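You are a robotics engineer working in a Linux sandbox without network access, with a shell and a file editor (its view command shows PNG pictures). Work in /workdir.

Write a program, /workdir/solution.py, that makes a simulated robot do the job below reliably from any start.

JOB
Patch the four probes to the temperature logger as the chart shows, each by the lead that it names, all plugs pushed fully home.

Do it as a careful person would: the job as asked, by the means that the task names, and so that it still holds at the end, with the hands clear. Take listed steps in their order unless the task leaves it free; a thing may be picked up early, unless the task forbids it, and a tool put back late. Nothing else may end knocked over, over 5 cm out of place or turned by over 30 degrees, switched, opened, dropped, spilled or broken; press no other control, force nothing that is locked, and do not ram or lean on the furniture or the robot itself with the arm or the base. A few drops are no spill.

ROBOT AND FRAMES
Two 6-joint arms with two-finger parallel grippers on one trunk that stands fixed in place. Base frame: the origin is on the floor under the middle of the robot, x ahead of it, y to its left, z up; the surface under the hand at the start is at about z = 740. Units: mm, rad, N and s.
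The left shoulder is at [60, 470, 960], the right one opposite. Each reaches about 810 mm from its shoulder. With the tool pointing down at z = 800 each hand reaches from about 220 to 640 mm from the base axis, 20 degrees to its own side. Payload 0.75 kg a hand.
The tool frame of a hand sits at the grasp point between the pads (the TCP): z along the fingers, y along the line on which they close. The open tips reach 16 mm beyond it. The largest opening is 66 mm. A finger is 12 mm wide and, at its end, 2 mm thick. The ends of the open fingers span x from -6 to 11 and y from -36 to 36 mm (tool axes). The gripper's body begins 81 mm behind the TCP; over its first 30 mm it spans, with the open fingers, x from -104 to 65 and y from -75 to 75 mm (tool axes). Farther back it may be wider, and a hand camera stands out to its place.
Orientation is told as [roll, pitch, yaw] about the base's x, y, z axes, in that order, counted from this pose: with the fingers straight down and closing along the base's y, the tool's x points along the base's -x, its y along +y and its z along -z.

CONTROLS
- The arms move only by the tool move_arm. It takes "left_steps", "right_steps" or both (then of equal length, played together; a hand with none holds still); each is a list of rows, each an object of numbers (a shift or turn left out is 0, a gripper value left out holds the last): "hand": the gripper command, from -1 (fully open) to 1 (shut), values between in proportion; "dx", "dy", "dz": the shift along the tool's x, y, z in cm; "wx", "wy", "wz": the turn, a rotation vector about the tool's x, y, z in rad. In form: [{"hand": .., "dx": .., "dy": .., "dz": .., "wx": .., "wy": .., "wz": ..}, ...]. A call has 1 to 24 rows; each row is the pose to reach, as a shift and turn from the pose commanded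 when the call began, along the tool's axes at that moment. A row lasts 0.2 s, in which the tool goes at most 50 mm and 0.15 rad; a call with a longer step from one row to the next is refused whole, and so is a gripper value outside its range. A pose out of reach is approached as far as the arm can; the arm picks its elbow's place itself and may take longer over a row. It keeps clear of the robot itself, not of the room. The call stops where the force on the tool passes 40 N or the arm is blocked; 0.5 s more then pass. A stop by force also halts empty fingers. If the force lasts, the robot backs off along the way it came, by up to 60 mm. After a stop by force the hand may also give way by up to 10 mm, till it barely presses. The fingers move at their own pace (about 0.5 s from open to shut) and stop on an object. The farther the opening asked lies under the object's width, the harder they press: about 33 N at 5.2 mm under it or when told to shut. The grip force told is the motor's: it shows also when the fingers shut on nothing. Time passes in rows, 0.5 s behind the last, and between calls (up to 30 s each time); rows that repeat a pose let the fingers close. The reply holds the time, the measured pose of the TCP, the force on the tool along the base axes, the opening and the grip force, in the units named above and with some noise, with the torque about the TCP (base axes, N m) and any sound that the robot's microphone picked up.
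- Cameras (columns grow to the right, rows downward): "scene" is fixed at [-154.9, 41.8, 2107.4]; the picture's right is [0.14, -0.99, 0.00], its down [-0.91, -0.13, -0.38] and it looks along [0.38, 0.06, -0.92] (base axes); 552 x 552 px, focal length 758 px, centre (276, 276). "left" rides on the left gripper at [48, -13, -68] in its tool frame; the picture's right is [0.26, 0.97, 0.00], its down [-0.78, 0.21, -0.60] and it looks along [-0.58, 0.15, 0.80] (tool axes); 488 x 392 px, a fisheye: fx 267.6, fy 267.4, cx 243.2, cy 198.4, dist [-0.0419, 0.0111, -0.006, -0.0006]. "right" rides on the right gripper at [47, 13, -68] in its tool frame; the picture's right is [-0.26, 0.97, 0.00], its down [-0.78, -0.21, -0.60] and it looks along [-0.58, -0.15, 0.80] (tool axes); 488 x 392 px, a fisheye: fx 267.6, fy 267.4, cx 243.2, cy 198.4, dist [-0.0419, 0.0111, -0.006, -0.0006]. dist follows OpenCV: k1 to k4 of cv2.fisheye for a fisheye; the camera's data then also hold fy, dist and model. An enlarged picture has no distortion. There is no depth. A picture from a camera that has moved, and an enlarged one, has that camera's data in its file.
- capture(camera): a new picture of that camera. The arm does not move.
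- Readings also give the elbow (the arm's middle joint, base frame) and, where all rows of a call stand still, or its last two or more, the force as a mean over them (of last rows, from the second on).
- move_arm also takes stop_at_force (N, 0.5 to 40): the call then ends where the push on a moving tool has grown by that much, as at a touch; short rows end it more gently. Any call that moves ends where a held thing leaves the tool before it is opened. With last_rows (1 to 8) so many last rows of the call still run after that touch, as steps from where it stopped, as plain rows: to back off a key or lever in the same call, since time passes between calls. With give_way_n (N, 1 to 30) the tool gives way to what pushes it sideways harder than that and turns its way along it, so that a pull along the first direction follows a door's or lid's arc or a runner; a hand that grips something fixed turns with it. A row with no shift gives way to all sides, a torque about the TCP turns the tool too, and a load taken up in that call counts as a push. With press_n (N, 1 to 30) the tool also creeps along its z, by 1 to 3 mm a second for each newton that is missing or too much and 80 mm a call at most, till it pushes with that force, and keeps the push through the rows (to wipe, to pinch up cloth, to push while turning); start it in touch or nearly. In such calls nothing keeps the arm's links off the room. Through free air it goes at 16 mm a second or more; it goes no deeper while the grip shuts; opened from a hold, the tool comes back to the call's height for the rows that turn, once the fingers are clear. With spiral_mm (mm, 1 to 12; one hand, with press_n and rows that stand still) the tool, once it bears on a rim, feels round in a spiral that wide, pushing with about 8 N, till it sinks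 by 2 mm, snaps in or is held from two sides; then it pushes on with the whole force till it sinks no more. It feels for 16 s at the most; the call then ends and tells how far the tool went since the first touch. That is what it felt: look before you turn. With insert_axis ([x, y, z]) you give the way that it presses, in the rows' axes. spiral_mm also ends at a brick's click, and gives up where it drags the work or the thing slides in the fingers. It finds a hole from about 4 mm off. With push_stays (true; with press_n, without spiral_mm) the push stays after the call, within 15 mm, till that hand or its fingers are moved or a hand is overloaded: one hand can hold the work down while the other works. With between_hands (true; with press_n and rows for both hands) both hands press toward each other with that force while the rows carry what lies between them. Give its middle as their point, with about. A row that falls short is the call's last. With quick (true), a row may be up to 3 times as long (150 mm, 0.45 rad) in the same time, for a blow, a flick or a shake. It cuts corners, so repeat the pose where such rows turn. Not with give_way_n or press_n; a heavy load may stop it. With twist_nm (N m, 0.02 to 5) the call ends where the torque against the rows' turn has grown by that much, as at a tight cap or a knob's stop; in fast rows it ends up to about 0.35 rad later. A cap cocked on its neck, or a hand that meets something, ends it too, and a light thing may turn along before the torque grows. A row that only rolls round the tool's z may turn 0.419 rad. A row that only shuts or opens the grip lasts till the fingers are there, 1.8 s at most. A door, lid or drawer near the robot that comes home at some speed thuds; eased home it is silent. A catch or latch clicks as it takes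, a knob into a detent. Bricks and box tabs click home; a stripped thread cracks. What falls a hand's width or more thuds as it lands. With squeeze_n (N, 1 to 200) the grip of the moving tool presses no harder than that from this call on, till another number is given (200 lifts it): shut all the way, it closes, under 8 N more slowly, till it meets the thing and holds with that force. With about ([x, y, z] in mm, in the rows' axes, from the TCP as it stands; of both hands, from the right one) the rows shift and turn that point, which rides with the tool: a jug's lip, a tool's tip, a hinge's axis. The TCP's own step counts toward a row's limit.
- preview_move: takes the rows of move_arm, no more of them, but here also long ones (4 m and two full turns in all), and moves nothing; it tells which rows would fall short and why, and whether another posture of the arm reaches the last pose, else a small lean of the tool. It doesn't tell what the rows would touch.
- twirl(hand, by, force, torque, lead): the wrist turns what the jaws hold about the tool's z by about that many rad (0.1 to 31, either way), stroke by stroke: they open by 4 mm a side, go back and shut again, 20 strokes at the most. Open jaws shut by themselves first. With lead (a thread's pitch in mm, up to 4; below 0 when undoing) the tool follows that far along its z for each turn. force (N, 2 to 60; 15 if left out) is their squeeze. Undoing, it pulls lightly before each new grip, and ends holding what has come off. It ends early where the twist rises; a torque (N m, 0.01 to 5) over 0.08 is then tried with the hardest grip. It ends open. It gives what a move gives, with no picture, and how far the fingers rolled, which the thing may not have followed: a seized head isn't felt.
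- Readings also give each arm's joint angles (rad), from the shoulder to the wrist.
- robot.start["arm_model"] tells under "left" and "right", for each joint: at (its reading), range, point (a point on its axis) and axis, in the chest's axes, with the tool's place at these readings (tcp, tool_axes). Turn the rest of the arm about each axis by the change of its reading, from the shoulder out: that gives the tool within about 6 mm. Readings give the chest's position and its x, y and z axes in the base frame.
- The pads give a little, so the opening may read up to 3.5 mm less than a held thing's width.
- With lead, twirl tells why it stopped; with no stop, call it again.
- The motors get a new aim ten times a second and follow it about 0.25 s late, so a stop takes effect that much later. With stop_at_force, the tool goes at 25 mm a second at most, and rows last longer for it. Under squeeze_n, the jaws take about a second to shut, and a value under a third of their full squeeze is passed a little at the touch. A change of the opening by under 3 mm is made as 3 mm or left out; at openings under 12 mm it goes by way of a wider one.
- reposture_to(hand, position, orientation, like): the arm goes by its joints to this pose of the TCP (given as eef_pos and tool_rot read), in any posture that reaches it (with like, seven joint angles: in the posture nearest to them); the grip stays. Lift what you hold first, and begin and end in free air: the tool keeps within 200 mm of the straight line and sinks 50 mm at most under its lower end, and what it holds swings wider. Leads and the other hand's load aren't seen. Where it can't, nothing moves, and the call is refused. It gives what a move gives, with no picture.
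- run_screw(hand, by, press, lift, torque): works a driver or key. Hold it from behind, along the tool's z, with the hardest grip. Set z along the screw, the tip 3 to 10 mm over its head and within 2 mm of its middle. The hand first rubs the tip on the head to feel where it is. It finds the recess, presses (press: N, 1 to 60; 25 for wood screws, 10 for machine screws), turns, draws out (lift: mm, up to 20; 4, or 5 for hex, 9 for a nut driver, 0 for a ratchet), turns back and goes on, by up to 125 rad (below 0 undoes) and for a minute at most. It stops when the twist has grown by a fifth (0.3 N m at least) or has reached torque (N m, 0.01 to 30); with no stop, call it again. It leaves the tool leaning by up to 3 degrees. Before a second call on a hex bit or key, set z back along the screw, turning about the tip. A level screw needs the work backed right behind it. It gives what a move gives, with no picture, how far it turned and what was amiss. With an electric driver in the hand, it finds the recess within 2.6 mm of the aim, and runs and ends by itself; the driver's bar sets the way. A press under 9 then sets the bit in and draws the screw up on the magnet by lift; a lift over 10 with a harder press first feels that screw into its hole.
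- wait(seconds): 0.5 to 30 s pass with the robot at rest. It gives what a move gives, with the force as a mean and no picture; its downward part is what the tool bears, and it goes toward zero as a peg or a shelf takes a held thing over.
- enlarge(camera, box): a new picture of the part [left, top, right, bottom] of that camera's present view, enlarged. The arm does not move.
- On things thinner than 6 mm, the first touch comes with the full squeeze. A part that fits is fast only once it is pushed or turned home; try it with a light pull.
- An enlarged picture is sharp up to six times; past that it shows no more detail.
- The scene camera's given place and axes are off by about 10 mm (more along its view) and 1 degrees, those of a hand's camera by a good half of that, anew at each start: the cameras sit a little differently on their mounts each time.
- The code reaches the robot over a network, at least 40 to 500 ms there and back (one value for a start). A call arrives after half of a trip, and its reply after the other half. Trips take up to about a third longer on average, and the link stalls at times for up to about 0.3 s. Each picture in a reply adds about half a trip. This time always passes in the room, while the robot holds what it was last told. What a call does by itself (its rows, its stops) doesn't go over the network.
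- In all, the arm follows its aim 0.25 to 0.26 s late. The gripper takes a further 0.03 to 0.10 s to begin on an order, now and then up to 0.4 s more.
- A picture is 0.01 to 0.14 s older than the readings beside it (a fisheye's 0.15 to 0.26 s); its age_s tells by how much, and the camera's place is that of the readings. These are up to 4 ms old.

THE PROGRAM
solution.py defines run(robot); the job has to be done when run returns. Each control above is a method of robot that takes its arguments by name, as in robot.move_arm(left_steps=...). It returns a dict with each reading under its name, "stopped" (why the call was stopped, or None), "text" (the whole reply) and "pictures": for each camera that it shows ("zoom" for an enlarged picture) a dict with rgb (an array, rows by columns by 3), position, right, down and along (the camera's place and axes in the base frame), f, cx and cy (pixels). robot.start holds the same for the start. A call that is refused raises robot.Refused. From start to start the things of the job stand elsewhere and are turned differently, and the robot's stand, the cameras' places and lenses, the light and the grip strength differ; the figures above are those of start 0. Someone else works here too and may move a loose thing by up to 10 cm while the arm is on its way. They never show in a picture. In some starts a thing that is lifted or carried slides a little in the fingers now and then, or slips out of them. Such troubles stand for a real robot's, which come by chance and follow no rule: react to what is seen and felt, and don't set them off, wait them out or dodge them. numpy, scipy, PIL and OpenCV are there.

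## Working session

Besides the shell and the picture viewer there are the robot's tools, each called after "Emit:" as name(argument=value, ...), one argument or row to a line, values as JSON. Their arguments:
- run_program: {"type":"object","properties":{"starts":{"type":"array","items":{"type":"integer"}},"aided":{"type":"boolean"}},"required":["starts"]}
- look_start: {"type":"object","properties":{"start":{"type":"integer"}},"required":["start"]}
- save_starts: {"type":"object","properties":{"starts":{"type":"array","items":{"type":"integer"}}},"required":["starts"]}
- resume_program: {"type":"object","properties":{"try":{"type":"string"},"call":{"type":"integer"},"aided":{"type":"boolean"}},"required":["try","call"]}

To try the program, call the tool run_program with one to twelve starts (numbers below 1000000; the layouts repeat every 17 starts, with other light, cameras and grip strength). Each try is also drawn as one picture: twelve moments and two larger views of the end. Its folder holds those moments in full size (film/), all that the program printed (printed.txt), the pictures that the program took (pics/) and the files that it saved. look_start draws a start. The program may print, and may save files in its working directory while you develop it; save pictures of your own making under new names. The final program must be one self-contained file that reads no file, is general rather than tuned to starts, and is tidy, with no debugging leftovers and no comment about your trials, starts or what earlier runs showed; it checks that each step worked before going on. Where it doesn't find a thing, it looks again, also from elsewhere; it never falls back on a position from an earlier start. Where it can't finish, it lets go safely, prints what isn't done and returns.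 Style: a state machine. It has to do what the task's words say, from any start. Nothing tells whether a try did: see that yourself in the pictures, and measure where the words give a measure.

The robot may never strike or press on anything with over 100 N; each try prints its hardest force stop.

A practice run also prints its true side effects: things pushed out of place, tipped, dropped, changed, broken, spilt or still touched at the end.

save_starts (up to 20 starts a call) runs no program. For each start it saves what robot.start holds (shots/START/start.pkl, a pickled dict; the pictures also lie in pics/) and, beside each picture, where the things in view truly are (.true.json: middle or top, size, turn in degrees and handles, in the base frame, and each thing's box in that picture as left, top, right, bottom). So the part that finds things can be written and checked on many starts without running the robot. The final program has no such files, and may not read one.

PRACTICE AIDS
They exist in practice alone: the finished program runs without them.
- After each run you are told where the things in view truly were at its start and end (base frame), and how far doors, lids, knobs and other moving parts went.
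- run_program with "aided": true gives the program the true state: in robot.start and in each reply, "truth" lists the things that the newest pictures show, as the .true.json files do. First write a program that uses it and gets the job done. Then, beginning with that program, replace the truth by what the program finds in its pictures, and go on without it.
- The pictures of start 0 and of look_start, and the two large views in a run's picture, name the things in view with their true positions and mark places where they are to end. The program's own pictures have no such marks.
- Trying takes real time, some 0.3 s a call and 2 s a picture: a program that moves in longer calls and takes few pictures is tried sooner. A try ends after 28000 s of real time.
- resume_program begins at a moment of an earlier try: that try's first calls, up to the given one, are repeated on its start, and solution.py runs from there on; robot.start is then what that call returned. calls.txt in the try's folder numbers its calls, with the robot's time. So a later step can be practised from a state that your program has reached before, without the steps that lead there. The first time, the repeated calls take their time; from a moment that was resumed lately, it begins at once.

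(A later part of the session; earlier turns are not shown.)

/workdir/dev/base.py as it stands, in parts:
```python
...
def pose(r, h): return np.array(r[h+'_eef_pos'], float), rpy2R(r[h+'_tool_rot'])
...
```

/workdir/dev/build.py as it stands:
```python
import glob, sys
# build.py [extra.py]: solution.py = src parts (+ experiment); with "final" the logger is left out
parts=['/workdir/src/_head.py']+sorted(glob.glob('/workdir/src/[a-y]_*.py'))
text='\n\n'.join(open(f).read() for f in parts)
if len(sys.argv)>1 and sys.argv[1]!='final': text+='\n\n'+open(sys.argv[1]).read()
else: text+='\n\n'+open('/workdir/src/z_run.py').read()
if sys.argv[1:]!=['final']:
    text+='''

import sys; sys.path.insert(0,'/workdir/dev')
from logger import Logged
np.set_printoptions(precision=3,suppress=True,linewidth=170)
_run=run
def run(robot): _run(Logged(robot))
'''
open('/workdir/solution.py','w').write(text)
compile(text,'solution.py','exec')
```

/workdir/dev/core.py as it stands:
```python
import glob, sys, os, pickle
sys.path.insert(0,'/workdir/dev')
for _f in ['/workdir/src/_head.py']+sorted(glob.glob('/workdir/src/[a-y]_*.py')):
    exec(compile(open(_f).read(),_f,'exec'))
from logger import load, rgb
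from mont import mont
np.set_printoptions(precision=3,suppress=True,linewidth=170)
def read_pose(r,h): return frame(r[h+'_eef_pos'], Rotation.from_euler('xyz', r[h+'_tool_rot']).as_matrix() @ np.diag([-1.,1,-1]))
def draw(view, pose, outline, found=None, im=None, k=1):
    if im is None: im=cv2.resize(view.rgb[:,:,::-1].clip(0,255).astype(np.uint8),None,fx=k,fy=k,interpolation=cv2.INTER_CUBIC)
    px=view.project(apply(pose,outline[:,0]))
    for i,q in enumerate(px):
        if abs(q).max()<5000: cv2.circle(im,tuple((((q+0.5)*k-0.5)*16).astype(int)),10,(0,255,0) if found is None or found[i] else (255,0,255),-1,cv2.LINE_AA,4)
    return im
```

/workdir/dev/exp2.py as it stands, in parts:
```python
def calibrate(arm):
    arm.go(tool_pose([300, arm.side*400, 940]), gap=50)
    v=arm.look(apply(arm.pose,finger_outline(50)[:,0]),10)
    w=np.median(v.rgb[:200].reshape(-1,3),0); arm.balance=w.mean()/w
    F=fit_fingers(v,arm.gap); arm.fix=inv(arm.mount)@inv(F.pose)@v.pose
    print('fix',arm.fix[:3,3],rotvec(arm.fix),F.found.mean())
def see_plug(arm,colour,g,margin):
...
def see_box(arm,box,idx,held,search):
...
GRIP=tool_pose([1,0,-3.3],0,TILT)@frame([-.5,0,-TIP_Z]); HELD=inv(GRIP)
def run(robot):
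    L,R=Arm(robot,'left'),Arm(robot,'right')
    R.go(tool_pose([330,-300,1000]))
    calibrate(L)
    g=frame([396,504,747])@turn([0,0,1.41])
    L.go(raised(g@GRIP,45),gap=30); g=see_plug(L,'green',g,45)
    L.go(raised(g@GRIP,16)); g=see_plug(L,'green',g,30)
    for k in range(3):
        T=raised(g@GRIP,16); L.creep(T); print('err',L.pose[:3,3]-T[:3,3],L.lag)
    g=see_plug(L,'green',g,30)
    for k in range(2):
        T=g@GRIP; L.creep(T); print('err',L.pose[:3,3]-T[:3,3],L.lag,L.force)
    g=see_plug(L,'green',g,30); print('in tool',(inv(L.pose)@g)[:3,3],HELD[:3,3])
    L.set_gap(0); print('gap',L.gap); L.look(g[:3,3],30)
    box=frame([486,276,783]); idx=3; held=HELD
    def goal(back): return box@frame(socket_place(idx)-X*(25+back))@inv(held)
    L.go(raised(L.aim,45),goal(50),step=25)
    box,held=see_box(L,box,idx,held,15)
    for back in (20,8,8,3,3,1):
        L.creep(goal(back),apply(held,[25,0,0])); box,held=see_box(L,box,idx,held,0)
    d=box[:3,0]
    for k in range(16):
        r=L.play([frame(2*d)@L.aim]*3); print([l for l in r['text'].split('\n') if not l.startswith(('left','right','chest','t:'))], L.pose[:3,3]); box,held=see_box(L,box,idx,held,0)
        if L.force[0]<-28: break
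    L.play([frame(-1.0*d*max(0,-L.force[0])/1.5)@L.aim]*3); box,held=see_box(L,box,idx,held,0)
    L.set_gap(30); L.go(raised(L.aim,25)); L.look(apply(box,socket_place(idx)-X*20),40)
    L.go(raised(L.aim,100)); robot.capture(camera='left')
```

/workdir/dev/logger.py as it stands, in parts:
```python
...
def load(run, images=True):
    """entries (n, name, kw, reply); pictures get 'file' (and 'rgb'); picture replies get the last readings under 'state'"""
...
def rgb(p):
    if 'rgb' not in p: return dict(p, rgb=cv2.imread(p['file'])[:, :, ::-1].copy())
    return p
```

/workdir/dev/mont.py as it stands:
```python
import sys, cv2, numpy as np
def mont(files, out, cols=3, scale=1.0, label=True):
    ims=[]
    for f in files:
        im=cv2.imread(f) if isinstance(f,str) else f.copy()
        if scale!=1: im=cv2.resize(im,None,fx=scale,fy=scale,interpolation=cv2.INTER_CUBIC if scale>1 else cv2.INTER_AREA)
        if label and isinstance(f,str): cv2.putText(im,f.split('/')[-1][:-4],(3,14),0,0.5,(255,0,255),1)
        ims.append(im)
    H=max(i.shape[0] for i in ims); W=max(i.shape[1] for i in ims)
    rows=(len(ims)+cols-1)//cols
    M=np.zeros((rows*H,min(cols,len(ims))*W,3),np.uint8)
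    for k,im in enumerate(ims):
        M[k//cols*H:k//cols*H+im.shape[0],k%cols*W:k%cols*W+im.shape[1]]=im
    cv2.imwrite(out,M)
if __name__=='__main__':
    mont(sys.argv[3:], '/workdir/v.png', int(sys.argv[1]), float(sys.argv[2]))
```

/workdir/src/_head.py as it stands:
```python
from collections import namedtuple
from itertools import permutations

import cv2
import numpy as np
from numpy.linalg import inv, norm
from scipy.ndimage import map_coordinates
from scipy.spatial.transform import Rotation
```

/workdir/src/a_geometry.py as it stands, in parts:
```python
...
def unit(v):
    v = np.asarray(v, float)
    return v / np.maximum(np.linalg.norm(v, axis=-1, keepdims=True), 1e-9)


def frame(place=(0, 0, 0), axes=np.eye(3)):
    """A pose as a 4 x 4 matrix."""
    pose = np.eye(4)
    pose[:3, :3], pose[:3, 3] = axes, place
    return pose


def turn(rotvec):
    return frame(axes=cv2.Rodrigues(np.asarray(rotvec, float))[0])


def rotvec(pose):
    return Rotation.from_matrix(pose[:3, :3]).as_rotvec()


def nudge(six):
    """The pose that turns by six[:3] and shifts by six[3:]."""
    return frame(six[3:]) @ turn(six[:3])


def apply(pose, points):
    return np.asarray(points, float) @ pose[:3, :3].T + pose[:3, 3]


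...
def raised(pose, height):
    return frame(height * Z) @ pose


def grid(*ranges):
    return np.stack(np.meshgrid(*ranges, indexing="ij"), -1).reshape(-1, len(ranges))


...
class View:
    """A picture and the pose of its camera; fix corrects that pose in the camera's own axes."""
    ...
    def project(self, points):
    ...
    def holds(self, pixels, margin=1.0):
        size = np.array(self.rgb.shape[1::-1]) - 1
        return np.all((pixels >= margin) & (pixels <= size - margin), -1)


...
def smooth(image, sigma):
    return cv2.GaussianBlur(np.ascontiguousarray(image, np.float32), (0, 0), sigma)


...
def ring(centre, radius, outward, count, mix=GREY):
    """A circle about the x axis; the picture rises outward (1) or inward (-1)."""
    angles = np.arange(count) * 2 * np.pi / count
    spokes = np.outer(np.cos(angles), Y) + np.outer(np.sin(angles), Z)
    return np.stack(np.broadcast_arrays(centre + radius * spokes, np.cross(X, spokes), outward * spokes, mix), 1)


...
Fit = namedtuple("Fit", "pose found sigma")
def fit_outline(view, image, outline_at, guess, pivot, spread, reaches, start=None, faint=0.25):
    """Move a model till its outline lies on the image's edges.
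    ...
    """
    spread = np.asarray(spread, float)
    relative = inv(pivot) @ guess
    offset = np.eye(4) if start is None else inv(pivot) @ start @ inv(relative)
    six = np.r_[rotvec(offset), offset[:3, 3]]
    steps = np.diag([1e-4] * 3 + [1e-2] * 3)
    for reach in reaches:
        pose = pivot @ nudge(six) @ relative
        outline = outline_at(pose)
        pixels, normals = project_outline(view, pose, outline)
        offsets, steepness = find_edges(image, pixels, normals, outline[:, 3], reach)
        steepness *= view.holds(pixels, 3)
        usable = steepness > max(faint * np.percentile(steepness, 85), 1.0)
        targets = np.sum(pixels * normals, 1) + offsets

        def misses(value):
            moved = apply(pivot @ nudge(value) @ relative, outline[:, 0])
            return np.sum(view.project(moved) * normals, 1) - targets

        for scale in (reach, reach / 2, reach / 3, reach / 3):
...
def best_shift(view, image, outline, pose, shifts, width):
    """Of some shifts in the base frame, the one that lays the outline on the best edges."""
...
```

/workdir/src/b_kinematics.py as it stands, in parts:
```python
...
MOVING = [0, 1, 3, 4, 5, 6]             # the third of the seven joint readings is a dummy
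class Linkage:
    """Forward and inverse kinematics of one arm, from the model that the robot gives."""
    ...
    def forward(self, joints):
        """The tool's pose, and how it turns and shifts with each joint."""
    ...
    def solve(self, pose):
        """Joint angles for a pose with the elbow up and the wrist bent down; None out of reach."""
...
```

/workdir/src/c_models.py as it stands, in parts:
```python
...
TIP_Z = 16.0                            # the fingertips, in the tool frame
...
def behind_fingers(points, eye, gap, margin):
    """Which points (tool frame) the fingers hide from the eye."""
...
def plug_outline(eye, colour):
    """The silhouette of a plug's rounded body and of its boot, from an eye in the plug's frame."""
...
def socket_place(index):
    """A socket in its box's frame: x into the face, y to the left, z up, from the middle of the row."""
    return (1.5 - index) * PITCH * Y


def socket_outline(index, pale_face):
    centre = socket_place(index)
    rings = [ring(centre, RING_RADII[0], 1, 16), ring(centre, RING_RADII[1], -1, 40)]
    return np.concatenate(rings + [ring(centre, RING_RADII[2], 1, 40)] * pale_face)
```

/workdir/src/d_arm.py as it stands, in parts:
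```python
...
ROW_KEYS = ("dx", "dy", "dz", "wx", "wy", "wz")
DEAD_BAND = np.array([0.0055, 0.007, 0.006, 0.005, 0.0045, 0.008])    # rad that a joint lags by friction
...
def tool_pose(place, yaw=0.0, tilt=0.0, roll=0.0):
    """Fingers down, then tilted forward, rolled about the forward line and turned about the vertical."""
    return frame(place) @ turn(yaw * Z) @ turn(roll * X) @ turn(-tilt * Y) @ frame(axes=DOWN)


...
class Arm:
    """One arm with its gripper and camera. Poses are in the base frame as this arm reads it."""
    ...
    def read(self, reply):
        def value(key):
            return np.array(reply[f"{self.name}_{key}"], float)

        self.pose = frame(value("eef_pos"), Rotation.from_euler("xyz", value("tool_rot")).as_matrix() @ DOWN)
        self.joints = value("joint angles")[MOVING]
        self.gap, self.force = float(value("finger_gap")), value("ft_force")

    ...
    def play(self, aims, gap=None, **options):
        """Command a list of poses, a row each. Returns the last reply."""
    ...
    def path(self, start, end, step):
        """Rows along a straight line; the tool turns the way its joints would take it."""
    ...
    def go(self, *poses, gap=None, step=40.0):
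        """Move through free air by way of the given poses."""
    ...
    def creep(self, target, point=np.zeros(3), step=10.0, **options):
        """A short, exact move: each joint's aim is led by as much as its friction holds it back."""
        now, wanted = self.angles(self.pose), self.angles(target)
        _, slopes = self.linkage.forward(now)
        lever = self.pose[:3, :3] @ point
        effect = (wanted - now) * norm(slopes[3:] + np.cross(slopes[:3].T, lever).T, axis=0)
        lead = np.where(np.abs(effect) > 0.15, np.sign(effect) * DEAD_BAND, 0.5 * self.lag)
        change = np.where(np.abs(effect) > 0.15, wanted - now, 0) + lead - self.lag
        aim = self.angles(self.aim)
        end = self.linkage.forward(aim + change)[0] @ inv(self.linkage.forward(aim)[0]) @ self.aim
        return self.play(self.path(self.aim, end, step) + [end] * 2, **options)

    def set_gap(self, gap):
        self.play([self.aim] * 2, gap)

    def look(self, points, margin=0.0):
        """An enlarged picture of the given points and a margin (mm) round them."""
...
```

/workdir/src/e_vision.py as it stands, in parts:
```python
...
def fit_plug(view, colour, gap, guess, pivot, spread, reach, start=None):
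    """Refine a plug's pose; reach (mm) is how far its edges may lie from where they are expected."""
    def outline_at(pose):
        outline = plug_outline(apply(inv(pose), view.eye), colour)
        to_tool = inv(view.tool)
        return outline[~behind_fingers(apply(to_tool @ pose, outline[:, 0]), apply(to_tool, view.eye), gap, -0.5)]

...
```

View /workdir/v.png

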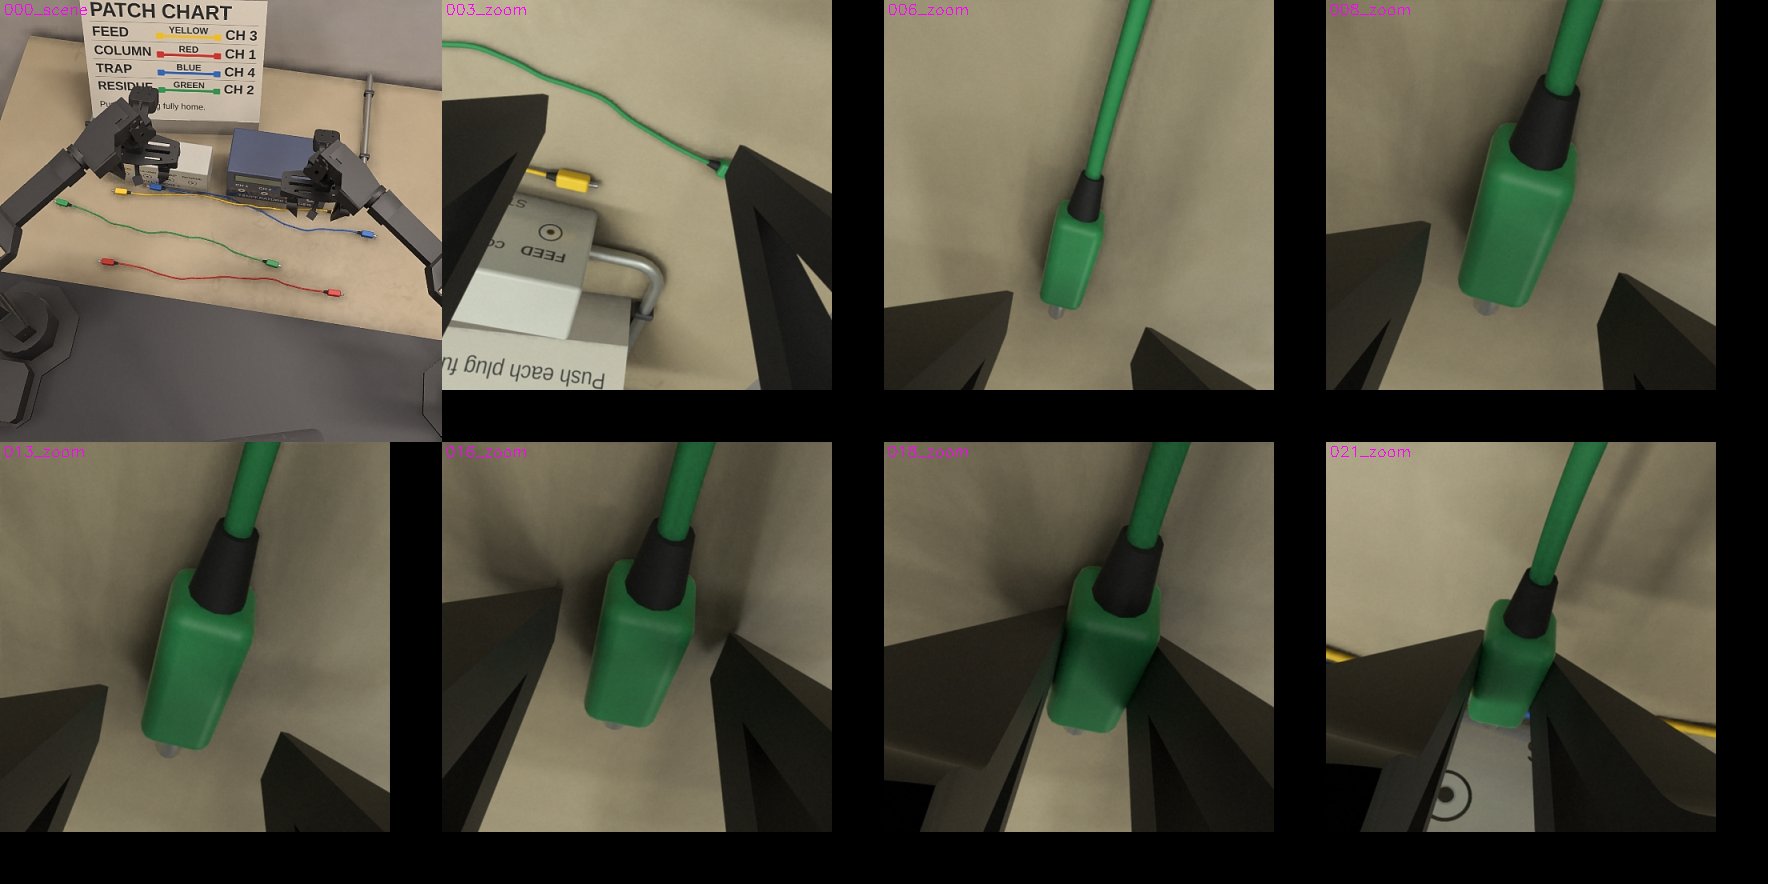

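```bash
cd /workdir && python3 - <<'E'
import re
s=open('src/a_geometry.py').read()
s=s.replace("""        outline = outline_at(pose)
        pixels, normals""","""        outline = outline_at(pose)
        if len(outline) < 8:
            return Fit(pose, np.zeros(1, bool), spread)
        pixels, normals""")
open('src/a_geometry.py','w').write(s)
s=open('src/d_arm.py').read()
s=s.replace("np.sign(effect) * DEAD_BAND, 0.5 * self.lag)","0.6 * np.sign(effect) * DEAD_BAND, 0.5 * self.lag)")
open('src/d_arm.py','w').write(s)
s=open('dev/exp2.py').read()
head=s[:s.index('def run(robot)')]
open('dev/exp3.py','w').write(head+'''
def open_box(arm,box):
    v=arm.look([apply(box,socket_place(k)) for k in range(4)],16); im=smooth(v.rgb,0.8)
    o=np.concatenate([socket_outline(k,arm.side>0) for k in range(4)])
    def ol(T):
        P=apply(T,o[:,0]); return o[~behind_fingers(apply(inv(v.tool),P),apply(inv(v.tool),v.eye),arm.gap,1.0)&v.holds(v.project(P))]
    r=np.arange(-24,24.1,1.5)
    st=frame(best_shift(v,im,ol(box),box,grid([-12,-6,0,6,12],r,r),2))@box
    F=fit_outline(v,im,ol,box,box,[.05,.05,.05,15,15,15],(8,6,4,3,2,2,1.5),st)
    print('box',F.pose[:3,3],np.degrees(rotvec(F.pose)),F.found.mean(),len(F.found),F.sigma)
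    return F.pose
def run(robot):
    L,R=Arm(robot,'left'),Arm(robot,'right')
    R.go(tool_pose([330,-300,1000]))
    calibrate(L)
    box=frame([486,276,783]); idx=3; held=HELD
    def goal(back): return box@frame(socket_place(idx)-X*(25+back))@inv(held)
    L.go(raised(goal(60),60),gap=66); box=open_box(L,box)
    L.go(goal(40)); box=open_box(L,box)
    g=frame([396,504,747])@turn([0,0,1.41])
    L.go(raised(L.aim,50),raised(g@GRIP,45),gap=30); g=see_plug(L,'green',g,45)
    L.go(raised(g@GRIP,16)); g=see_plug(L,'green',g,30)
    for k in range(3):
        T=raised(g@GRIP,16); L.creep(T); print('err',L.pose[:3,3]-T[:3,3],L.lag)
    for k in range(2):
        T=g@GRIP; L.creep(T); print('err',L.pose[:3,3]-T[:3,3],L.lag,L.force)
    L.set_gap(0); print('gap',L.gap)
    L.go(raised(L.aim,45),goal(30),step=25)
    for back in (20,8,8,3,3,1):
        L.creep(goal(back),apply(held,[25,0,0])); box,held=see_box(L,box,idx,held,0)
    d=box[:3,0]
    for k in range(20):
        r=L.play([frame(2*d)@L.aim]*3); print([l for l in r['text'].split('\\n') if not l.startswith(('left','right','chest','t:'))], L.pose[:3,3]); box,held=see_box(L,box,idx,held,0)
        if L.force[0]<-28: break
    L.play([frame(-1.0*d*max(0,-L.force[0])/1.5)@L.aim]*3); box,held=see_box(L,box,idx,held,0)
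    L.set_gap(30); L.go(raised(L.aim,25)); L.look(apply(box,socket_place(idx)-X*20),40)
    L.go(raised(L.aim,100)); robot.capture(camera='left')
''')
E
python3 dev/build.py dev/exp3.py
```

```text
(no output)
```

Emit:
run_program(
  starts=[0],
  aided=true,
)

```text
start 0: the program ran to its end; ended at 65 s after 71 calls; force stops 0; side effects: none; picture: runs/009_start0/film.png
truly, at the start (base frame, mm): yellow lead middle [466.0, 97.0, 744.0]; yellow plug middle [449.0, 367.0, 747.0], turned -80.0 degrees; yellow plug middle [476.0, -172.0, 747.0], turned 49.0 degrees; red lead middle [267.0, 88.0, 743.0]; red plug middle [263.0, 357.0, 747.0], turned -158.0 degrees; red plug middle [272.0, -182.0, 747.0], turned -133.0 degrees; blue lead middle [453.0, 17.0, 743.0]; blue plug middle [475.0, 284.0, 747.0], turned -24.0 degrees; blue plug middle [432.0, -250.0, 747.0], turned -84.0 degrees; green lead middle [358.0, 237.0, 743.0]; green plug middle [396.0, 504.0, 747.0], turned -116.0 degrees; green plug middle [321.0, -30.0, 747.0], turned -84.0 degrees
truly, at the end (base frame, mm): yellow lead middle [466.0, 97.0, 744.0]; yellow plug middle [449.0, 367.0, 747.0], turned -80.0 degrees; yellow plug middle [476.0, -172.0, 747.0], turned 49.0 degrees; red lead middle [263.0, 87.0, 743.0]; red plug middle [262.0, 355.0, 747.0], turned 69.0 degrees; red plug middle [272.0, -182.0, 747.0], turned 78.0 degrees; blue lead middle [453.0, 17.0, 743.0]; blue plug middle [475.0, 284.0, 747.0], turned -24.0 degrees; blue plug middle [432.0, -250.0, 747.0], turned -84.0 degrees; green lead middle [313.0, 131.0, 750.0]; green plug middle [467.0, 190.0, 784.0], turned 4.0 degrees; green plug middle [336.0, -87.0, 747.0], turned -142.0 degrees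; patch chart middle [730.0, 271.0, 903.0], turned -83.0 degrees
275.411 788.459] found 0.59 0.0 1 F [-12.7   8.4   5.4] gap 12.9
[] [461.5 190.7 798.3]
  tip [ 3.848  0.119 -1.34 ] [-2.261  0.564  0.755] held [-1.97   0.253 14.772] [ 2.534 -5.33  -0.406] box [488.555 275.411 788.459] found 0.64 0.0 1 F [-14.1   8.    6.2] gap 12.9
[] [461.7 190.5 798.4]
  tip [ 4.188  0.237 -1.379] [-2.223  0.843  0.881] held [-1.987  0.266 14.782] [ 2.667 -5.348 -0.46 ] box [488.555 275.411 788.459] found 0.64 0.0 1 F [-17.5  11.    7.7] gap 12.9
[] [463.4 190.6 798.4]
  tip [ 5.683  0.39  -1.462] [-2.387  0.806  0.902] held [-1.95   0.266 14.791] [ 2.861 -5.447 -0.56 ] box [488.555 275.411 788.459] found 0.67 0.0 1 F [-17.6  10.5   8.3] gap 12.9
[] [463.9 190.5 798.4]
  tip [ 6.074  0.289 -1.555] [-2.41   0.792  0.871] held [-2.     0.278 14.852] [ 2.962 -5.604 -0.543] box [488.555 275.411 788.459] found 0.66 0.0 1 F [-20.2  11.2   9.3] gap 12.9
[] [464.3 190.4 798.3]
  tip [ 6.374  0.212 -1.629] [-2.229  0.825  1.016] held [-1.961  0.281 14.771] [ 2.808 -5.697 -0.666] box [488.555 275.411 788.459] found 0.69 0.0 1 F [-21.   11.4  10.8] gap 12.9
[] [464.6 190.2 797.6]
  tip [ 6.857  0.316 -1.595] [-2.123 -0.768  1.185] held [-1.782  0.268 14.428] [ 2.776 -7.525 -0.934] box [488.555 275.411 788.459] found 0.65 0.0 1 F [-22.2  13.   10.8] gap 12.9
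[] [464.9 190.2 797.1]
  tip [ 6.761 -0.044 -1.347] [-1.917 -1.676  1.173] held [-1.635  0.254 14.174] [ 2.664 -8.6   -0.928] box [488.555 275.411 788.459] found 0.66 0.0 1 F [-23.3  12.7  11.9] gap 12.9
[] [467.4 190.2 796.3]
  tip [ 8.602  0.113 -1.452] [-1.602 -2.653  1.303] held [-1.337  0.233 13.803] [ 2.507 -9.793 -1.004] box [488.555 275.411 788.459] found 0.66 0.0 1 F [-21.1  11.7  10.8] gap 12.9
['heard: snap'] [469.  190.4 796.1]
  tip [10.19   0.442 -2.566] [-1.798 -1.472  1.54 ] held [-1.225  0.32  14.199] [ 2.521 -8.569 -1.437] box [488.555 275.411 788.459] found 0.69 0.0 1 F [-23.6  12.5   9.7] gap 12.9
[] [469.2 190.3 796.1]
  tip [10.22   0.448 -2.939] [-1.66  -0.7    1.793] held [-1.167  0.356 14.287] [ 2.561 -8.146 -1.641] box [488.555 275.411 788.459] found 0.65 0.0 1 F [-28.   14.5  11.6] gap 12.9
[] [469.4 190.3 796.1]
  tip [10.146  0.472 -2.633] [-1.448 -0.902  1.593] held [-1.142  0.364 14.249] [ 2.542 -8.573 -1.511] box [488.555 275.411 788.459] found 0.67 0.0 1 F [-29.5  16.2  14.3] gap 12.9
  tip [10.194  0.755 -1.984] [-2.238 -3.162  1.34 ] held [-1.158  0.289 14.08 ] [ 2.372 -9.034 -1.171] box [488.555 275.411 788.459] found 0.67 0.0 1 F [ 1.1 -2.4  4.3] gap 12.9
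```

```bash
cd /workdir && head -32 runs/009_start0/printed.txt | cut -c1-200; ls runs/009_start0/pics/*.png | wc -l; python3 dev/mont.py 5 0.75 $(ls runs/009_start0/pics/*.png | sed -n '5,6p;9,10p;12p;14p;18p;28p;35,40p')
```

```text
fix [-0.675  4.369  9.418] [ 0.     0.002 -0.006] 0.9868421052631579
box [488.308 277.021 788.176] [ 1.503 -0.244 -0.376] 1.0 192 [0.01  0.012 0.012 0.439 0.101 0.354]
box [488.555 275.411 788.459] [ 1.525 -0.5   -0.386] 1.0 192 [0.006 0.017 0.012 0.388 0.103 0.22 ]
plug [396.832 511.395 746.771] [ 1.422 -3.435 81.31 ] 0.92 [0.014 0.015 0.005 0.447 0.091 0.61 ]
plug [399.158 509.255 747.755] [ 1.241 -2.573 81.612] 0.8 [0.012 0.007 0.003 0.189 0.058 0.213]
err [-0.75  -0.32   0.339] [ 0.001  0.002 -0.006  0.005  0.004  0.004]
err [ 2.85  -1.12  -0.261] [-0.004 -0.006  0.006 -0.005 -0.004  0.004]
err [ 0.15  -1.12  -0.961] [-0.004 -0.007  0.004 -0.001  0.004  0.004]
err [-1.45  -0.12   0.239] [-0.005  0.007 -0.004 -0.005 -0.004  0.008] [-5.4 -1.4  6.6]
err [-1.35  -0.12   0.239] [-0.005  0.003 -0.002 -0.005 -0.004  0.007] [-4.8 -0.3  7.8]
gap 12.9
  tip [-18.827   0.195   1.252] [ 0.132 -4.473  0.007] held [-1.799  0.313 14.644] [-0.088 -4.541  0.436] box [488.555 275.411 788.459] found 0.64 0.0 1 F [-4.4  5.1  1.2] gap 12.9
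  tip [-9.589  0.756  1.121] [ 0.179 -0.155 -0.09 ] held [-1.854  0.308 14.694] [ 0.059 -4.778  0.38 ] box [488.555 275.411 788.459] found 0.58 0.0 1 F [-5.9  4.6  1.3] gap 12.9
  tip [-8.832  0.166  1.159] [-0.038 -0.124 -0.158] held [-1.831  0.312 14.655] [ 0.35  -4.747  0.426] box [488.555 275.411 788.459] found 0.58 0.0 1 F [-5.3  3.7  1.4] gap 12.9
  tip [-4.659 -1.694  1.481] [-0.382  0.055 -0.15 ] held [-1.915  0.354 14.832] [ 0.081 -4.902  0.443] box [488.555 275.411 788.459] found 0.54 0.0 1 F [-6.6  4.8  2.3] gap 12.9
  tip [-2.257  0.135  1.893] [ 0.073 -0.377 -0.563] held [-1.91   0.327 14.785] [ 0.392 -4.878  0.272] box [488.555 275.411 788.459] found 0.58 0.0 1 F [-4.5  3.8  1.3] gap 12.9
  tip [-3.002 -1.373  0.055] [-0.088  0.272  0.286] held [-1.91   0.336 14.816] [ 0.202 -4.892  0.35 ] box [488.555 275.411 788.459] found 0.54 0.0 1 F [-4.5  3.4  1.1] gap 12.9
[] [456.  189.9 799.4]
  tip [-1.435 -0.547 -0.166] [-0.237  0.105  0.508] held [-1.983  0.345 14.905] [ 0.211 -5.028  0.359] box [488.555 275.411 788.459] found 0.53 0.0 1 F [-5.5  4.2  1.7] gap 12.9
[] [456.8 189.5 799. ]
  tip [-0.325 -1.188 -0.233] [-0.474  0.062  0.562] held [-1.961  0.359 14.843] [ 0.392 -5.016  0.311] box [488.555 275.411 788.459] found 0.55 0.0 1 F [-5.9  4.6  2.6] gap 12.9
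[] [459.1 189.3 799.8]
  tip [ 1.676 -1.186  0.248] [-0.839  0.073  0.684] held [-1.924  0.316 14.785] [ 0.69  -5.028  0.193] box [488.555 275.411 788.459] found 0.55 0.0 1 F [-7.2  4.7  1. ] gap 12.9
[] [460.  190.9 798.1]
  tip [ 2.026  0.552 -1.411] [-1.369  0.629  1.088] held [-1.776  0.209 14.493] [ 1.375 -4.78  -0.267] box [488.555 275.411 788.459] found 0.6 0.0 1 F [-8.5  5.5  2. ] gap 12.9
[] [460.6 190.7 797.9]
  tip [ 2.908  0.332 -1.337] [-1.882  0.499  0.88 ] held [-1.844  0.211 14.569] [ 1.961 -5.018 -0.331] box [488.555 275.411 788.459] found 0.63 0.0 1 F [-10.6   7.4   4.5] gap 12.9
[] [461.3 190.7 798.2]
  tip [ 3.754  0.157 -1.312] [-2.078  0.469  0.768] held [-1.924  0.232 14.713] [ 2.256 -5.205 -0.363] box [488.555 275.411 788.459] found 0.59 0.0 1 F [-12.7   8.4   5.4] gap 12.9
[] [461.5 190.7 798.3]
  tip [ 3.848  0.119 -1.34 ] [-2.261  0.564  0.755] held [-1.97   0.253 14.772] [ 2.534 -5.33  -0.406] box [488.555 275.411 788.459] found 0.64 0.0 1 F [-14.1   8.    6.2] gap 12.9
[] [461.7 190.5 798.4]
34
```

View /workdir/v.png

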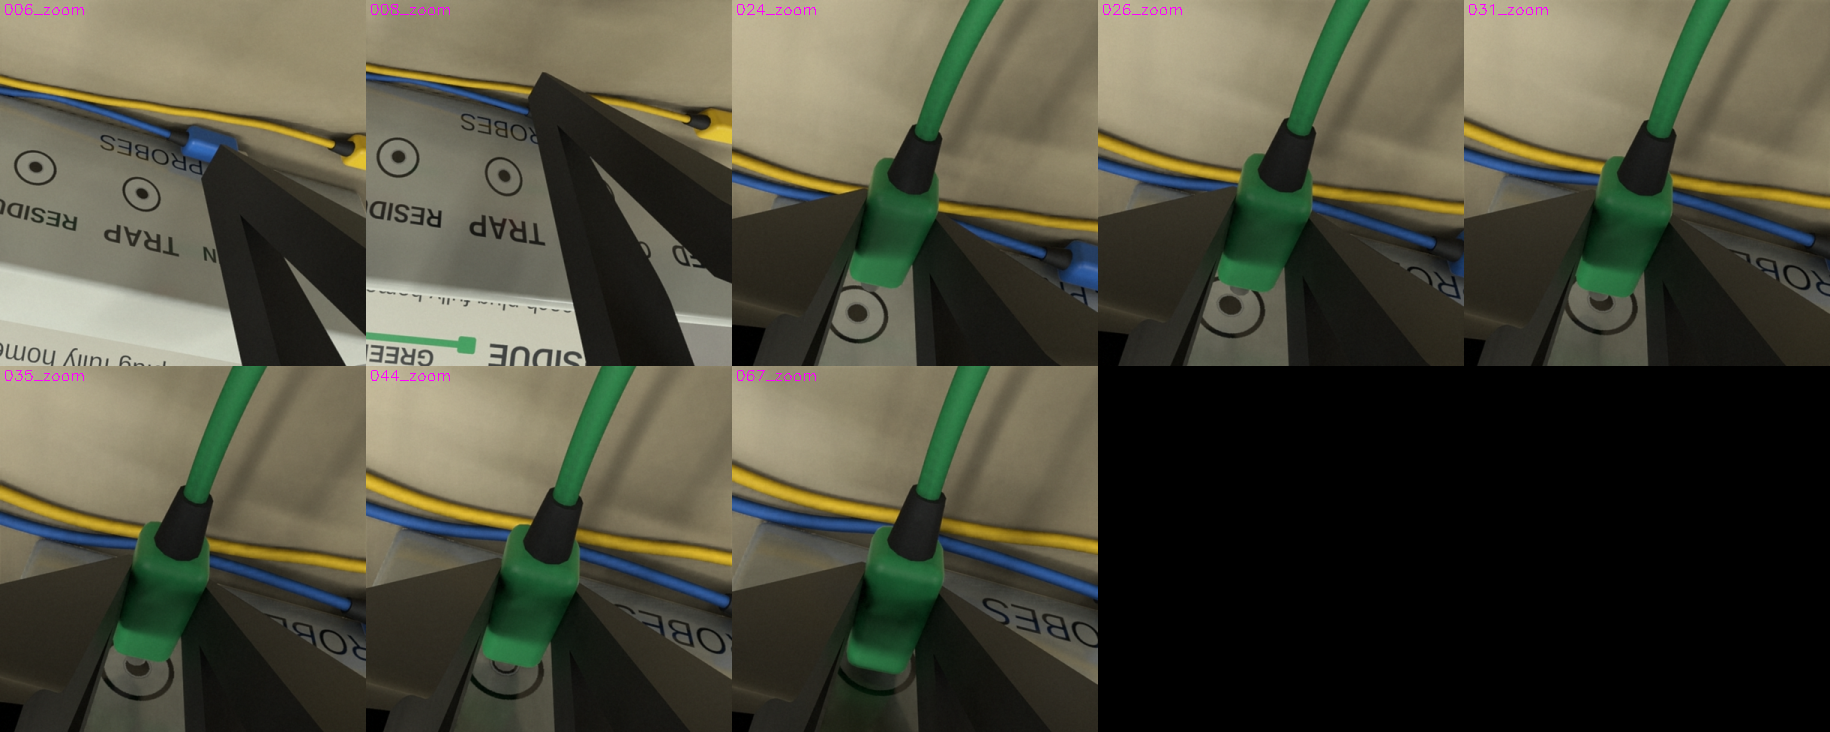

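```bash
cd /workdir && cat > dev/stiff.py <<'E'
from core import *
def series(run,h):
    log=load(run,False); st=log[0][3]
    chest=frame(st["chest position"], np.transpose(st["chest axes"])); K=Linkage(st['arm_model'][h],chest)
    aim=read_pose(st,h); out=[]
    for n,name,kw,r in log[1:]:
        if name not in('move_arm','wait'): continue
        if h+'_steps' in kw:
            row=kw[h+'_steps'][-1]; six=np.array([row.get(k,0) for k in ROW_KEYS]); aim=aim@frame(six[:3]*10)@turn(six[3:])
        P=read_pose(r,h); q=K.solve(P); J=K.forward(q)[1]
        w=np.r_[np.array(r[h+'_torque'])*1000,r[h+'_ft_force']]
        out.append((n,r['t'],K.solve(aim),q,J.T@w/1000,np.array(r[h+'_joint angles'])[MOVING],aim,P,w))
    return K,out
if __name__=='__main__':
    K,o=series('009','left')
    for n,t,a,q,tau,qr,*_ in o: print(n,(a-q)*1000,tau)
    A=np.array([x[2]-x[3] for x in o[14:-3]]);T=np.array([x[4] for x in o[14:-3]])
    for j in range(6):
        p=np.polyfit(A[:,j],T[:,j],1); print(j,p,np.std(np.polyval(p,A[:,j])-T[:,j]))
E
cd dev && python3 stiff.py | cut -c1-150; cd ..; python3 - <<'E'
import sys; sys.path.insert(0,'/workdir/dev')
from logger import load
l=load('009',False)
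r=[x for x in l if x[1]=='move_arm' and 'snap' in x[3]['text']][0][3]
print(r.keys()); print(r['text'])
E
```

```text
1 [-0.221 -0.158 -0.149 -0.005  0.307 -0.221] [ 0.009 -0.431 -0.198  0.019  0.04  -0.011]
2 [-3.481 -8.237  6.85  -6.22  -0.064 -2.886] [ 0.311 -0.061 -2.105  0.24  -1.237  0.05 ]
4 [  1.135   4.22   -5.623  -0.517 -10.032  -1.689] [-0.706  0.466  2.038  0.037  1.188 -0.014]
6 [-7.414  4.356 -3.431 -4.097 -8.606  3.195] [-0.299  0.197  1.961  0.146  1.127 -0.019]
8 [ -7.136   7.55    3.789 -20.881   2.119  15.647] [ 0.104 -0.611  0.143 -0.066  0.206 -0.074]
10 [  3.148  12.302  -5.878 -18.914   3.135  16.499] [-0.525 -0.143  1.544  0.084  0.92  -0.062]
12 [ -0.716   7.63   -0.548 -20.529  -2.245  12.808] [-0.674  0.514  2.071  0.219  0.972  0.019]
13 [ -6.033  -0.569  11.986 -23.709  -0.144  12.331] [ 0.496 -0.505 -1.493 -0.163 -0.645 -0.031]
14 [ -6.039  -1.211  10.287 -19.749  10.473  12.506] [ 0.291  0.139 -0.78   0.004 -0.595  0.057]
15 [ -6.624   9.783   2.445 -27.051  -4.411  20.454] [ 0.307 -1.077  1.404  0.297  0.977 -0.044]
16 [ -6.668   6.136   4.48  -30.184 -10.343  19.063] [-0.154 -1.59   1.002  0.143  1.154  0.069]
17 [ -5.374   6.099   6.323 -25.719  -5.189  17.428] [-0.286 -0.522  0.596  0.005  0.615 -0.033]
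18 [  8.406   0.654   4.911  -3.316 -10.697   7.794] [-0.612  0.294  2.181  0.108  1.245  0.016]
19 [-2.565 -0.024  4.211 -1.981 -8.307 -1.182] [-0.76   0.543  2.33   0.116  1.305  0.04 ]
21 [-3.339  0.549  2.957  2.723 -8.013 -3.543] [-0.191  0.499  2.448  0.235  1.318  0.067]
23 [-3.49   0.034  2.596  9.983 -9.4   -8.181] [0.03  0.266 1.999 0.183 1.084 0.024]
25 [-0.781  3.309  0.875 -8.68  -4.083  7.358] [-0.072  0.094  2.388  0.199  1.397  0.052]
27 [-2.875  2.639  3.106 -4.471 -5.298  9.263] [-0.225  0.347  1.928  0.117  1.12  -0.02 ]
29 [-3.245  0.906  2.025 -5.929 -4.711  9.507] [-0.027  0.49   1.964  0.06   1.153 -0.081]
31 [-3.338  3.121 -2.071 -4.13  -2.437  3.819] [-0.061  0.256  2.139  0.083  1.234 -0.058]
33 [-5.869  3.812 -5.188 -2.319 -1.139 -2.373] [-0.179 -0.12   2.075  0.137  1.298  0.022]
35 [-5.5    5.298 -4.891 -3.199 -1.031 -2.975] [0.117 0.784 2.867 0.32  1.488 0.05 ]
37 [-4.468  3.095 -6.755 -4.036 -5.004 -3.911] [0.104 0.548 3.166 0.359 1.754 0.087]
39 [-6.697  4.128 -9.266 -3.918 -6.462 -4.447] [-0.071 -0.244  3.522  0.29   2.216  0.084]
41 [ -8.159   6.041 -11.13   -5.538  -9.85   -2.639] [ 0.109 -0.349  4.097  0.409  2.582  0.095]
43 [ -9.856   8.423 -14.52   -8.393 -12.581  -2.256] [ 0.64  -0.605  4.191  0.529  2.696  0.105]
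45 [-12.094   9.656 -15.548 -11.229 -18.441  -4.102] [ 0.327 -0.642  5.449  0.608  3.533  0.172]
47 [-11.905   9.744 -15.424 -12.809 -20.273  -0.752] [ 0.526 -0.906  5.256  0.64   3.539  0.167]
49 [-14.602  11.51  -18.755 -10.539 -21.966  -7.216] [ 0.937 -1.083  5.818  0.81   3.889  0.207]
51 [-16.192  14.092 -23.81  -11.927 -20.822  -6.222] [ 1.068 -1.72   5.665  0.827  3.97   0.22 ]
53 [-18.616  13.226 -24.296 -12.982 -25.934  -5.955] [ 0.807 -1.403  6.379  0.747  4.37   0.169]
55 [-20.889  14.614 -28.813 -11.988 -26.038  -8.408] [ 1.203 -1.81   6.347  0.872  4.468  0.196]
57 [-19.699  10.171 -22.974 -14.686 -31.319  -4.942] [ 0.952 -1.275  6.121  0.821  4.436  0.149]
59 [-19.447  12.103 -27.754 -14.286 -26.338  -1.681] [ 1.402 -0.633  7.028  0.976  4.595  0.108]
61 [-21.291  11.691 -25.663 -18.376 -37.097  -1.921] [ 1.785 -0.831  8.215  1.175  5.446  0.138]
63 [-23.663  13.762 -29.297 -17.907 -39.952  -2.78 ] [ 1.516 -1.821  8.285  1.104  5.827  0.135]
65 [ -0.216  -9.655   9.036 -11.394 -14.507  13.139] [ 0.733 -2.346 -1.897 -0.057 -0.479 -0.088]
67 [ -0.318  -8.679   7.996 -11.355 -14.467  13.   ] [ 0.332 -0.19  -0.391 -0.007 -0.163 -0.069]
68 [  0.154 -20.403  -1.081  -6.273  -7.136   5.958] [0.357 2.341 1.256 0.243 0.038 0.013]
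70 [  0.927 -20.234 -10.043   2.33    1.19  -11.288] [-0.101  1.96   1.032  0.09  -0.074  0.037]
0 [-71.592  -0.238] 0.2877757507211896
1 [-60.425  -0.144] 0.8008486637207713
2 [-192.824    1.924] 0.7473294833824242
3 [-40.378   0.171] 0.2412580564294382
4 [-127.212    0.786] 0.762298627913395
5 [-11.673   0.071] 0.055838022401879905
dict_keys(['stopped', 'text', 't', 'left_eef_pos', 'left_tool_rot', 'left_ft_force', 'left_mean force', 'left_torque', 'left_finger_gap', 'left_grasp_force', 'left_joint angles', 'left_elbow', 'right_eef_pos', 'right_tool_rot', 'right_ft_force', 'right_mean force', 'right_torque', 'right_finger_gap', 'right_grasp_force', 'right_joint angles', 'right_elbow', "left joints allow a turn about the tool's z of", 'chest position', 'chest axes', 'heard', 'truth', 'pictures'])
t: 55.6
left_eef_pos: [469.0, 190.4, 796.1]
left_tool_rot: [0.045, -0.236, -0.002]
left_ft_force: [-23.6, 12.5, 9.7]
left_mean force: [-23.4, 13.06, 9.74]
left_torque: [-0.05, -0.14, 0.09]
left_finger_gap: 12.9
left_grasp_force: 32.7
left_joint angles: [0.672, 0.62, 0.0, 1.592, -0.257, 0.789, 0.845]
left_elbow: [234.0, 331.1, 1170.1]
right_eef_pos: [329.5, -300.3, 999.9]
right_tool_rot: [0.007, 0.002, -0.003]
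right_ft_force: [0.0, 1.4, 0.0]
right_mean force: [0.82, 0.44, -0.03]
right_torque: [-0.01, 0.01, -0.01]
right_finger_gap: 66.0
right_grasp_force: 0.1
right_joint angles: [0.557, -0.112, 0.0, 1.902, 0.007, 1.351, 0.559]
right_elbow: [82.0, -455.8, 1265.1]
left joints allow a turn about the tool's z of: [3.84, -2.094]
chest position: [-0.5, 0.3, 960.0]
chest axes: [[1.0, 0.0, 0.0005], [0.0, 1.0, -0.0001], [-0.0005, 0.0001, 1.0]]
heard: snap
```

```bash
cd /workdir && cat > dev/t1.py <<'E'
from core import *
log=load('009'); st=log[0][3]
P0=read_pose(st,'left'); mount=inv(P0)@View(st['pictures']['left']).pose
fix=nudge(np.array([0,.002,-.006,-.675,4.369,9.418]))
zs=[(n,r) for n,name,kw,r in log if name=='enlarge']
v=View(zs[0][1]['pictures']['zoom']); w=np.median(v.rgb[:200].reshape(-1,3),0); bal=w.mean()/w
GRIP=tool_pose([1,0,-3.3],0,.35)@frame([-.5,0,-TIP_Z]); held=inv(GRIP)
ims=[]
for k in (4,7,22):
    n,r=zs[k]; v=View(r['pictures']['zoom'],fix); v.tool=v.pose@inv(mount@fix); v.rgb*=bal.astype(np.float32)
    g=v.tool@held if k>4 else frame([399.158,509.255,747.755])@turn([0,0,1.42])
    F=fit_plug(v,'green',r['state']['left_finger_gap'],g,g,[.1,.2,.1,3,2,3],3)
    h=inv(v.tool)@F.pose; print(n,h[:3,3],np.degrees(rotvec(inv(held)@h)))
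    o=plug_outline(apply(inv(F.pose),v.eye),'green')
    im=draw(v,F.pose,np.concatenate([o,ring(X*25,1.5,1,12),ring(X*22,2.5,1,12)]),k=3)
    c=(v.project(F.pose[:3,3])*3).astype(int)
    ims.append(im[max(c[1]-520,0):c[1]+380,c[0]-300:c[0]+300])
mont(ims,'/workdir/v.png',3)
E
cd dev && python3 t1.py
```

```text
11 [ 6.613 -4.022 28.691] [-1.076 -0.347 -0.103]
24 [-1.752  0.216 14.423] [-1.816 -4.687 -0.821]
54 [-1.578  0.238 14.053] [-2.164 -6.964  0.165]
```

View /workdir/v.png

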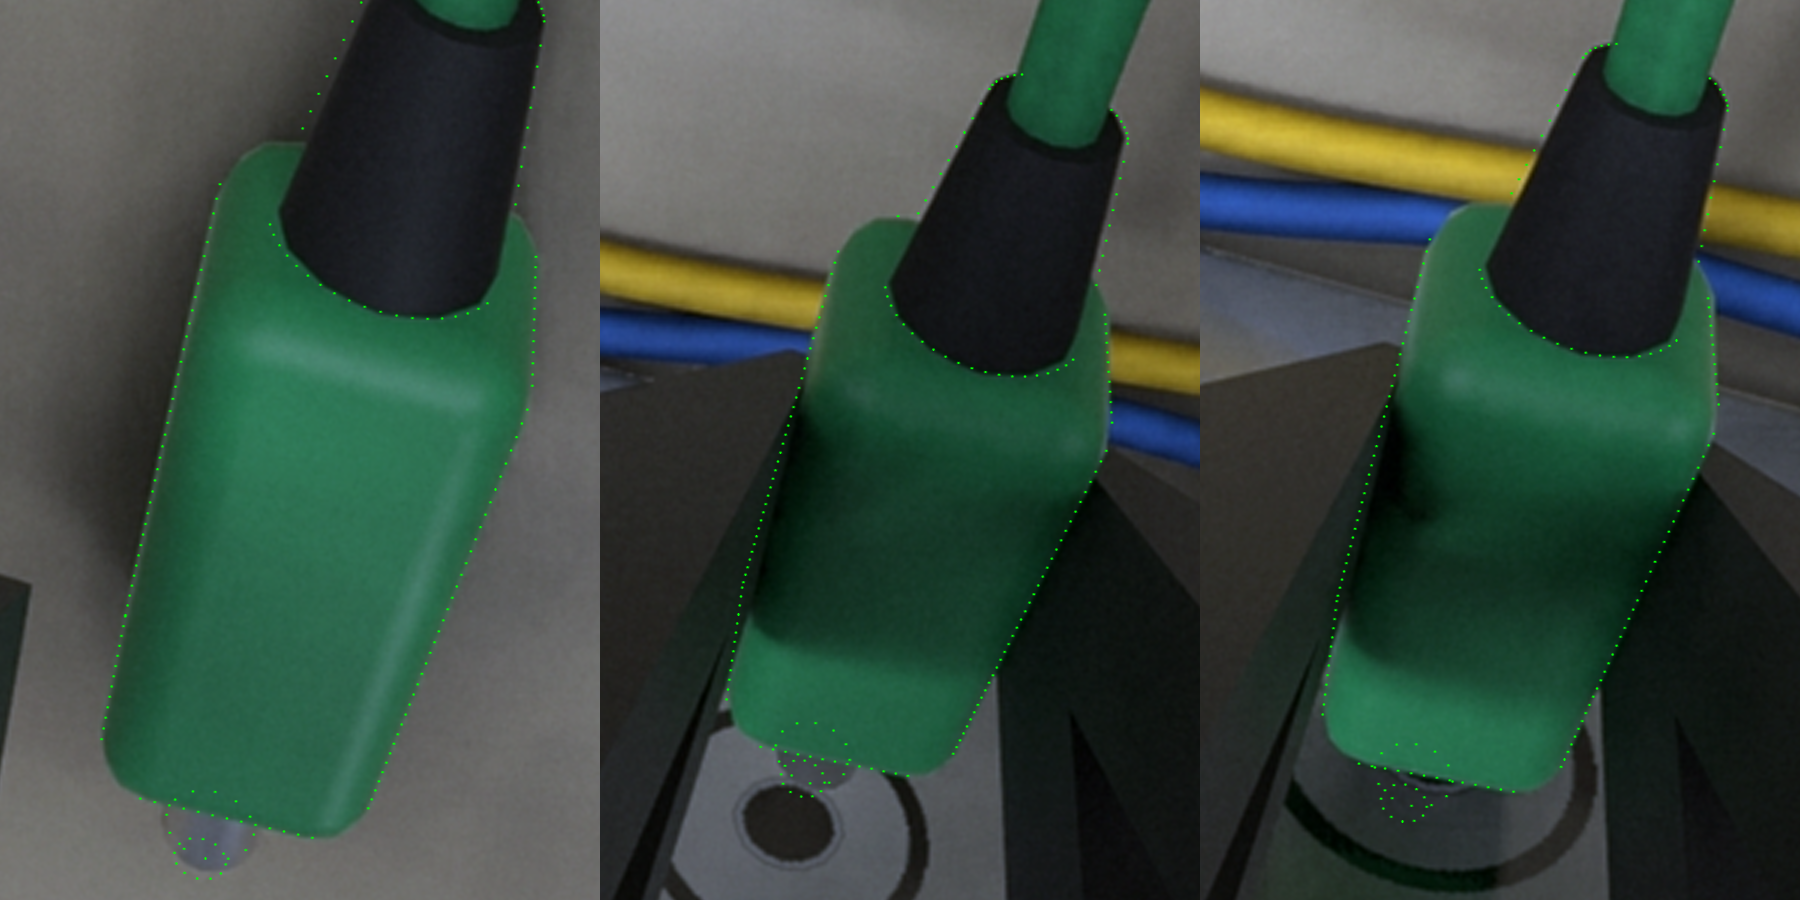

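```bash
cd /workdir && cat > dev/exp4.py <<'E'
def run(robot):
    L,R=Arm(robot,'left'),Arm(robot,'right')
    R.go(tool_pose([300,-500,1000]))
    S=View(robot.start['pictures']['scene'])
    def shot():
        px=S.project(apply(L.pose,[[0,0,-95]]))[0]
        robot.enlarge(camera='scene',box=[int(px[0]-100),int(px[1]-100),int(px[0]+100),int(px[1]+100)])
    P=np.array([560,250,1150.]); d=unit(P-S.eye)
    z=unit(np.cross(Y,d))*-1; z=z if z[0]>0 else -z
    A=frame(P,np.stack([d,np.cross(z,d),z],1)); print(L.linkage.solve(A))
    for T in (A@turn([0,0,0]),A@turn([0,0,np.pi/2]),A@turn([0,0,-np.pi/2])):
        L.go(T,gap=20); L.set_gap(20); shot(); L.set_gap(66); shot()
    # friction identification
    L.go(tool_pose([400,250,900],0,.35)); rng=np.random.default_rng(0)
    for k in range(12):
        L.play([frame(rng.normal(size=3)*[8,2][k%2])@L.aim]*2)
        for j in range(3): robot.wait(seconds=1.0)
E
python3 dev/build.py dev/exp4.py
```

```text
(no output)
```

Emit:
run_program(
  starts=[0],
)

```text
start 0: the program ran to its end; ended at 108 s after 68 calls; force stops 0; side effects: none; picture: runs/010_start0/film.png
truly, at the start (base frame, mm): yellow lead middle [466.0, 97.0, 744.0]; yellow plug middle [449.0, 367.0, 747.0], turned -80.0 degrees; yellow plug middle [476.0, -172.0, 747.0], turned 49.0 degrees; red lead middle [267.0, 88.0, 743.0]; red plug middle [263.0, 357.0, 747.0], turned -158.0 degrees; red plug middle [272.0, -182.0, 747.0], turned -133.0 degrees; blue lead middle [453.0, 17.0, 743.0]; blue plug middle [475.0, 284.0, 747.0], turned -24.0 degrees; blue plug middle [432.0, -250.0, 747.0], turned -84.0 degrees; green lead middle [358.0, 237.0, 743.0]; green plug middle [396.0, 504.0, 747.0], turned -116.0 degrees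; green plug middle [321.0, -30.0, 747.0], turned -84.0 degrees
truly, at the end (base frame, mm): yellow lead middle [466.0, 97.0, 744.0]; yellow plug middle [449.0, 367.0, 747.0], turned -80.0 degrees; yellow plug middle [476.0, -172.0, 747.0], turned 49.0 degrees; red lead middle [267.0, 88.0, 743.0]; red plug middle [263.0, 357.0, 747.0], turned -158.0 degrees; red plug middle [272.0, -182.0, 747.0], turned -133.0 degrees; blue lead middle [453.0, 17.0, 743.0]; blue plug middle [475.0, 284.0, 747.0], turned -24.0 degrees; blue plug middle [432.0, -250.0, 747.0], turned -84.0 degrees; green lead middle [358.0, 237.0, 743.0]; green plug middle [396.0, 504.0, 747.0], turned -116.0 degrees; green plug middle [321.0, -30.0, 747.0], turned -84.0 degrees; patch chart middle [730.0, 271.0, 903.0], turned -83.0 degrees; long roller middle [388.0, -794.0, 762.0], turned -90.0 degrees; long roller middle [388.0, -862.0, 762.0], turned -90.0 degrees
[ 0.575  0.388  1.846 -2.684  1.408  2.519]
```

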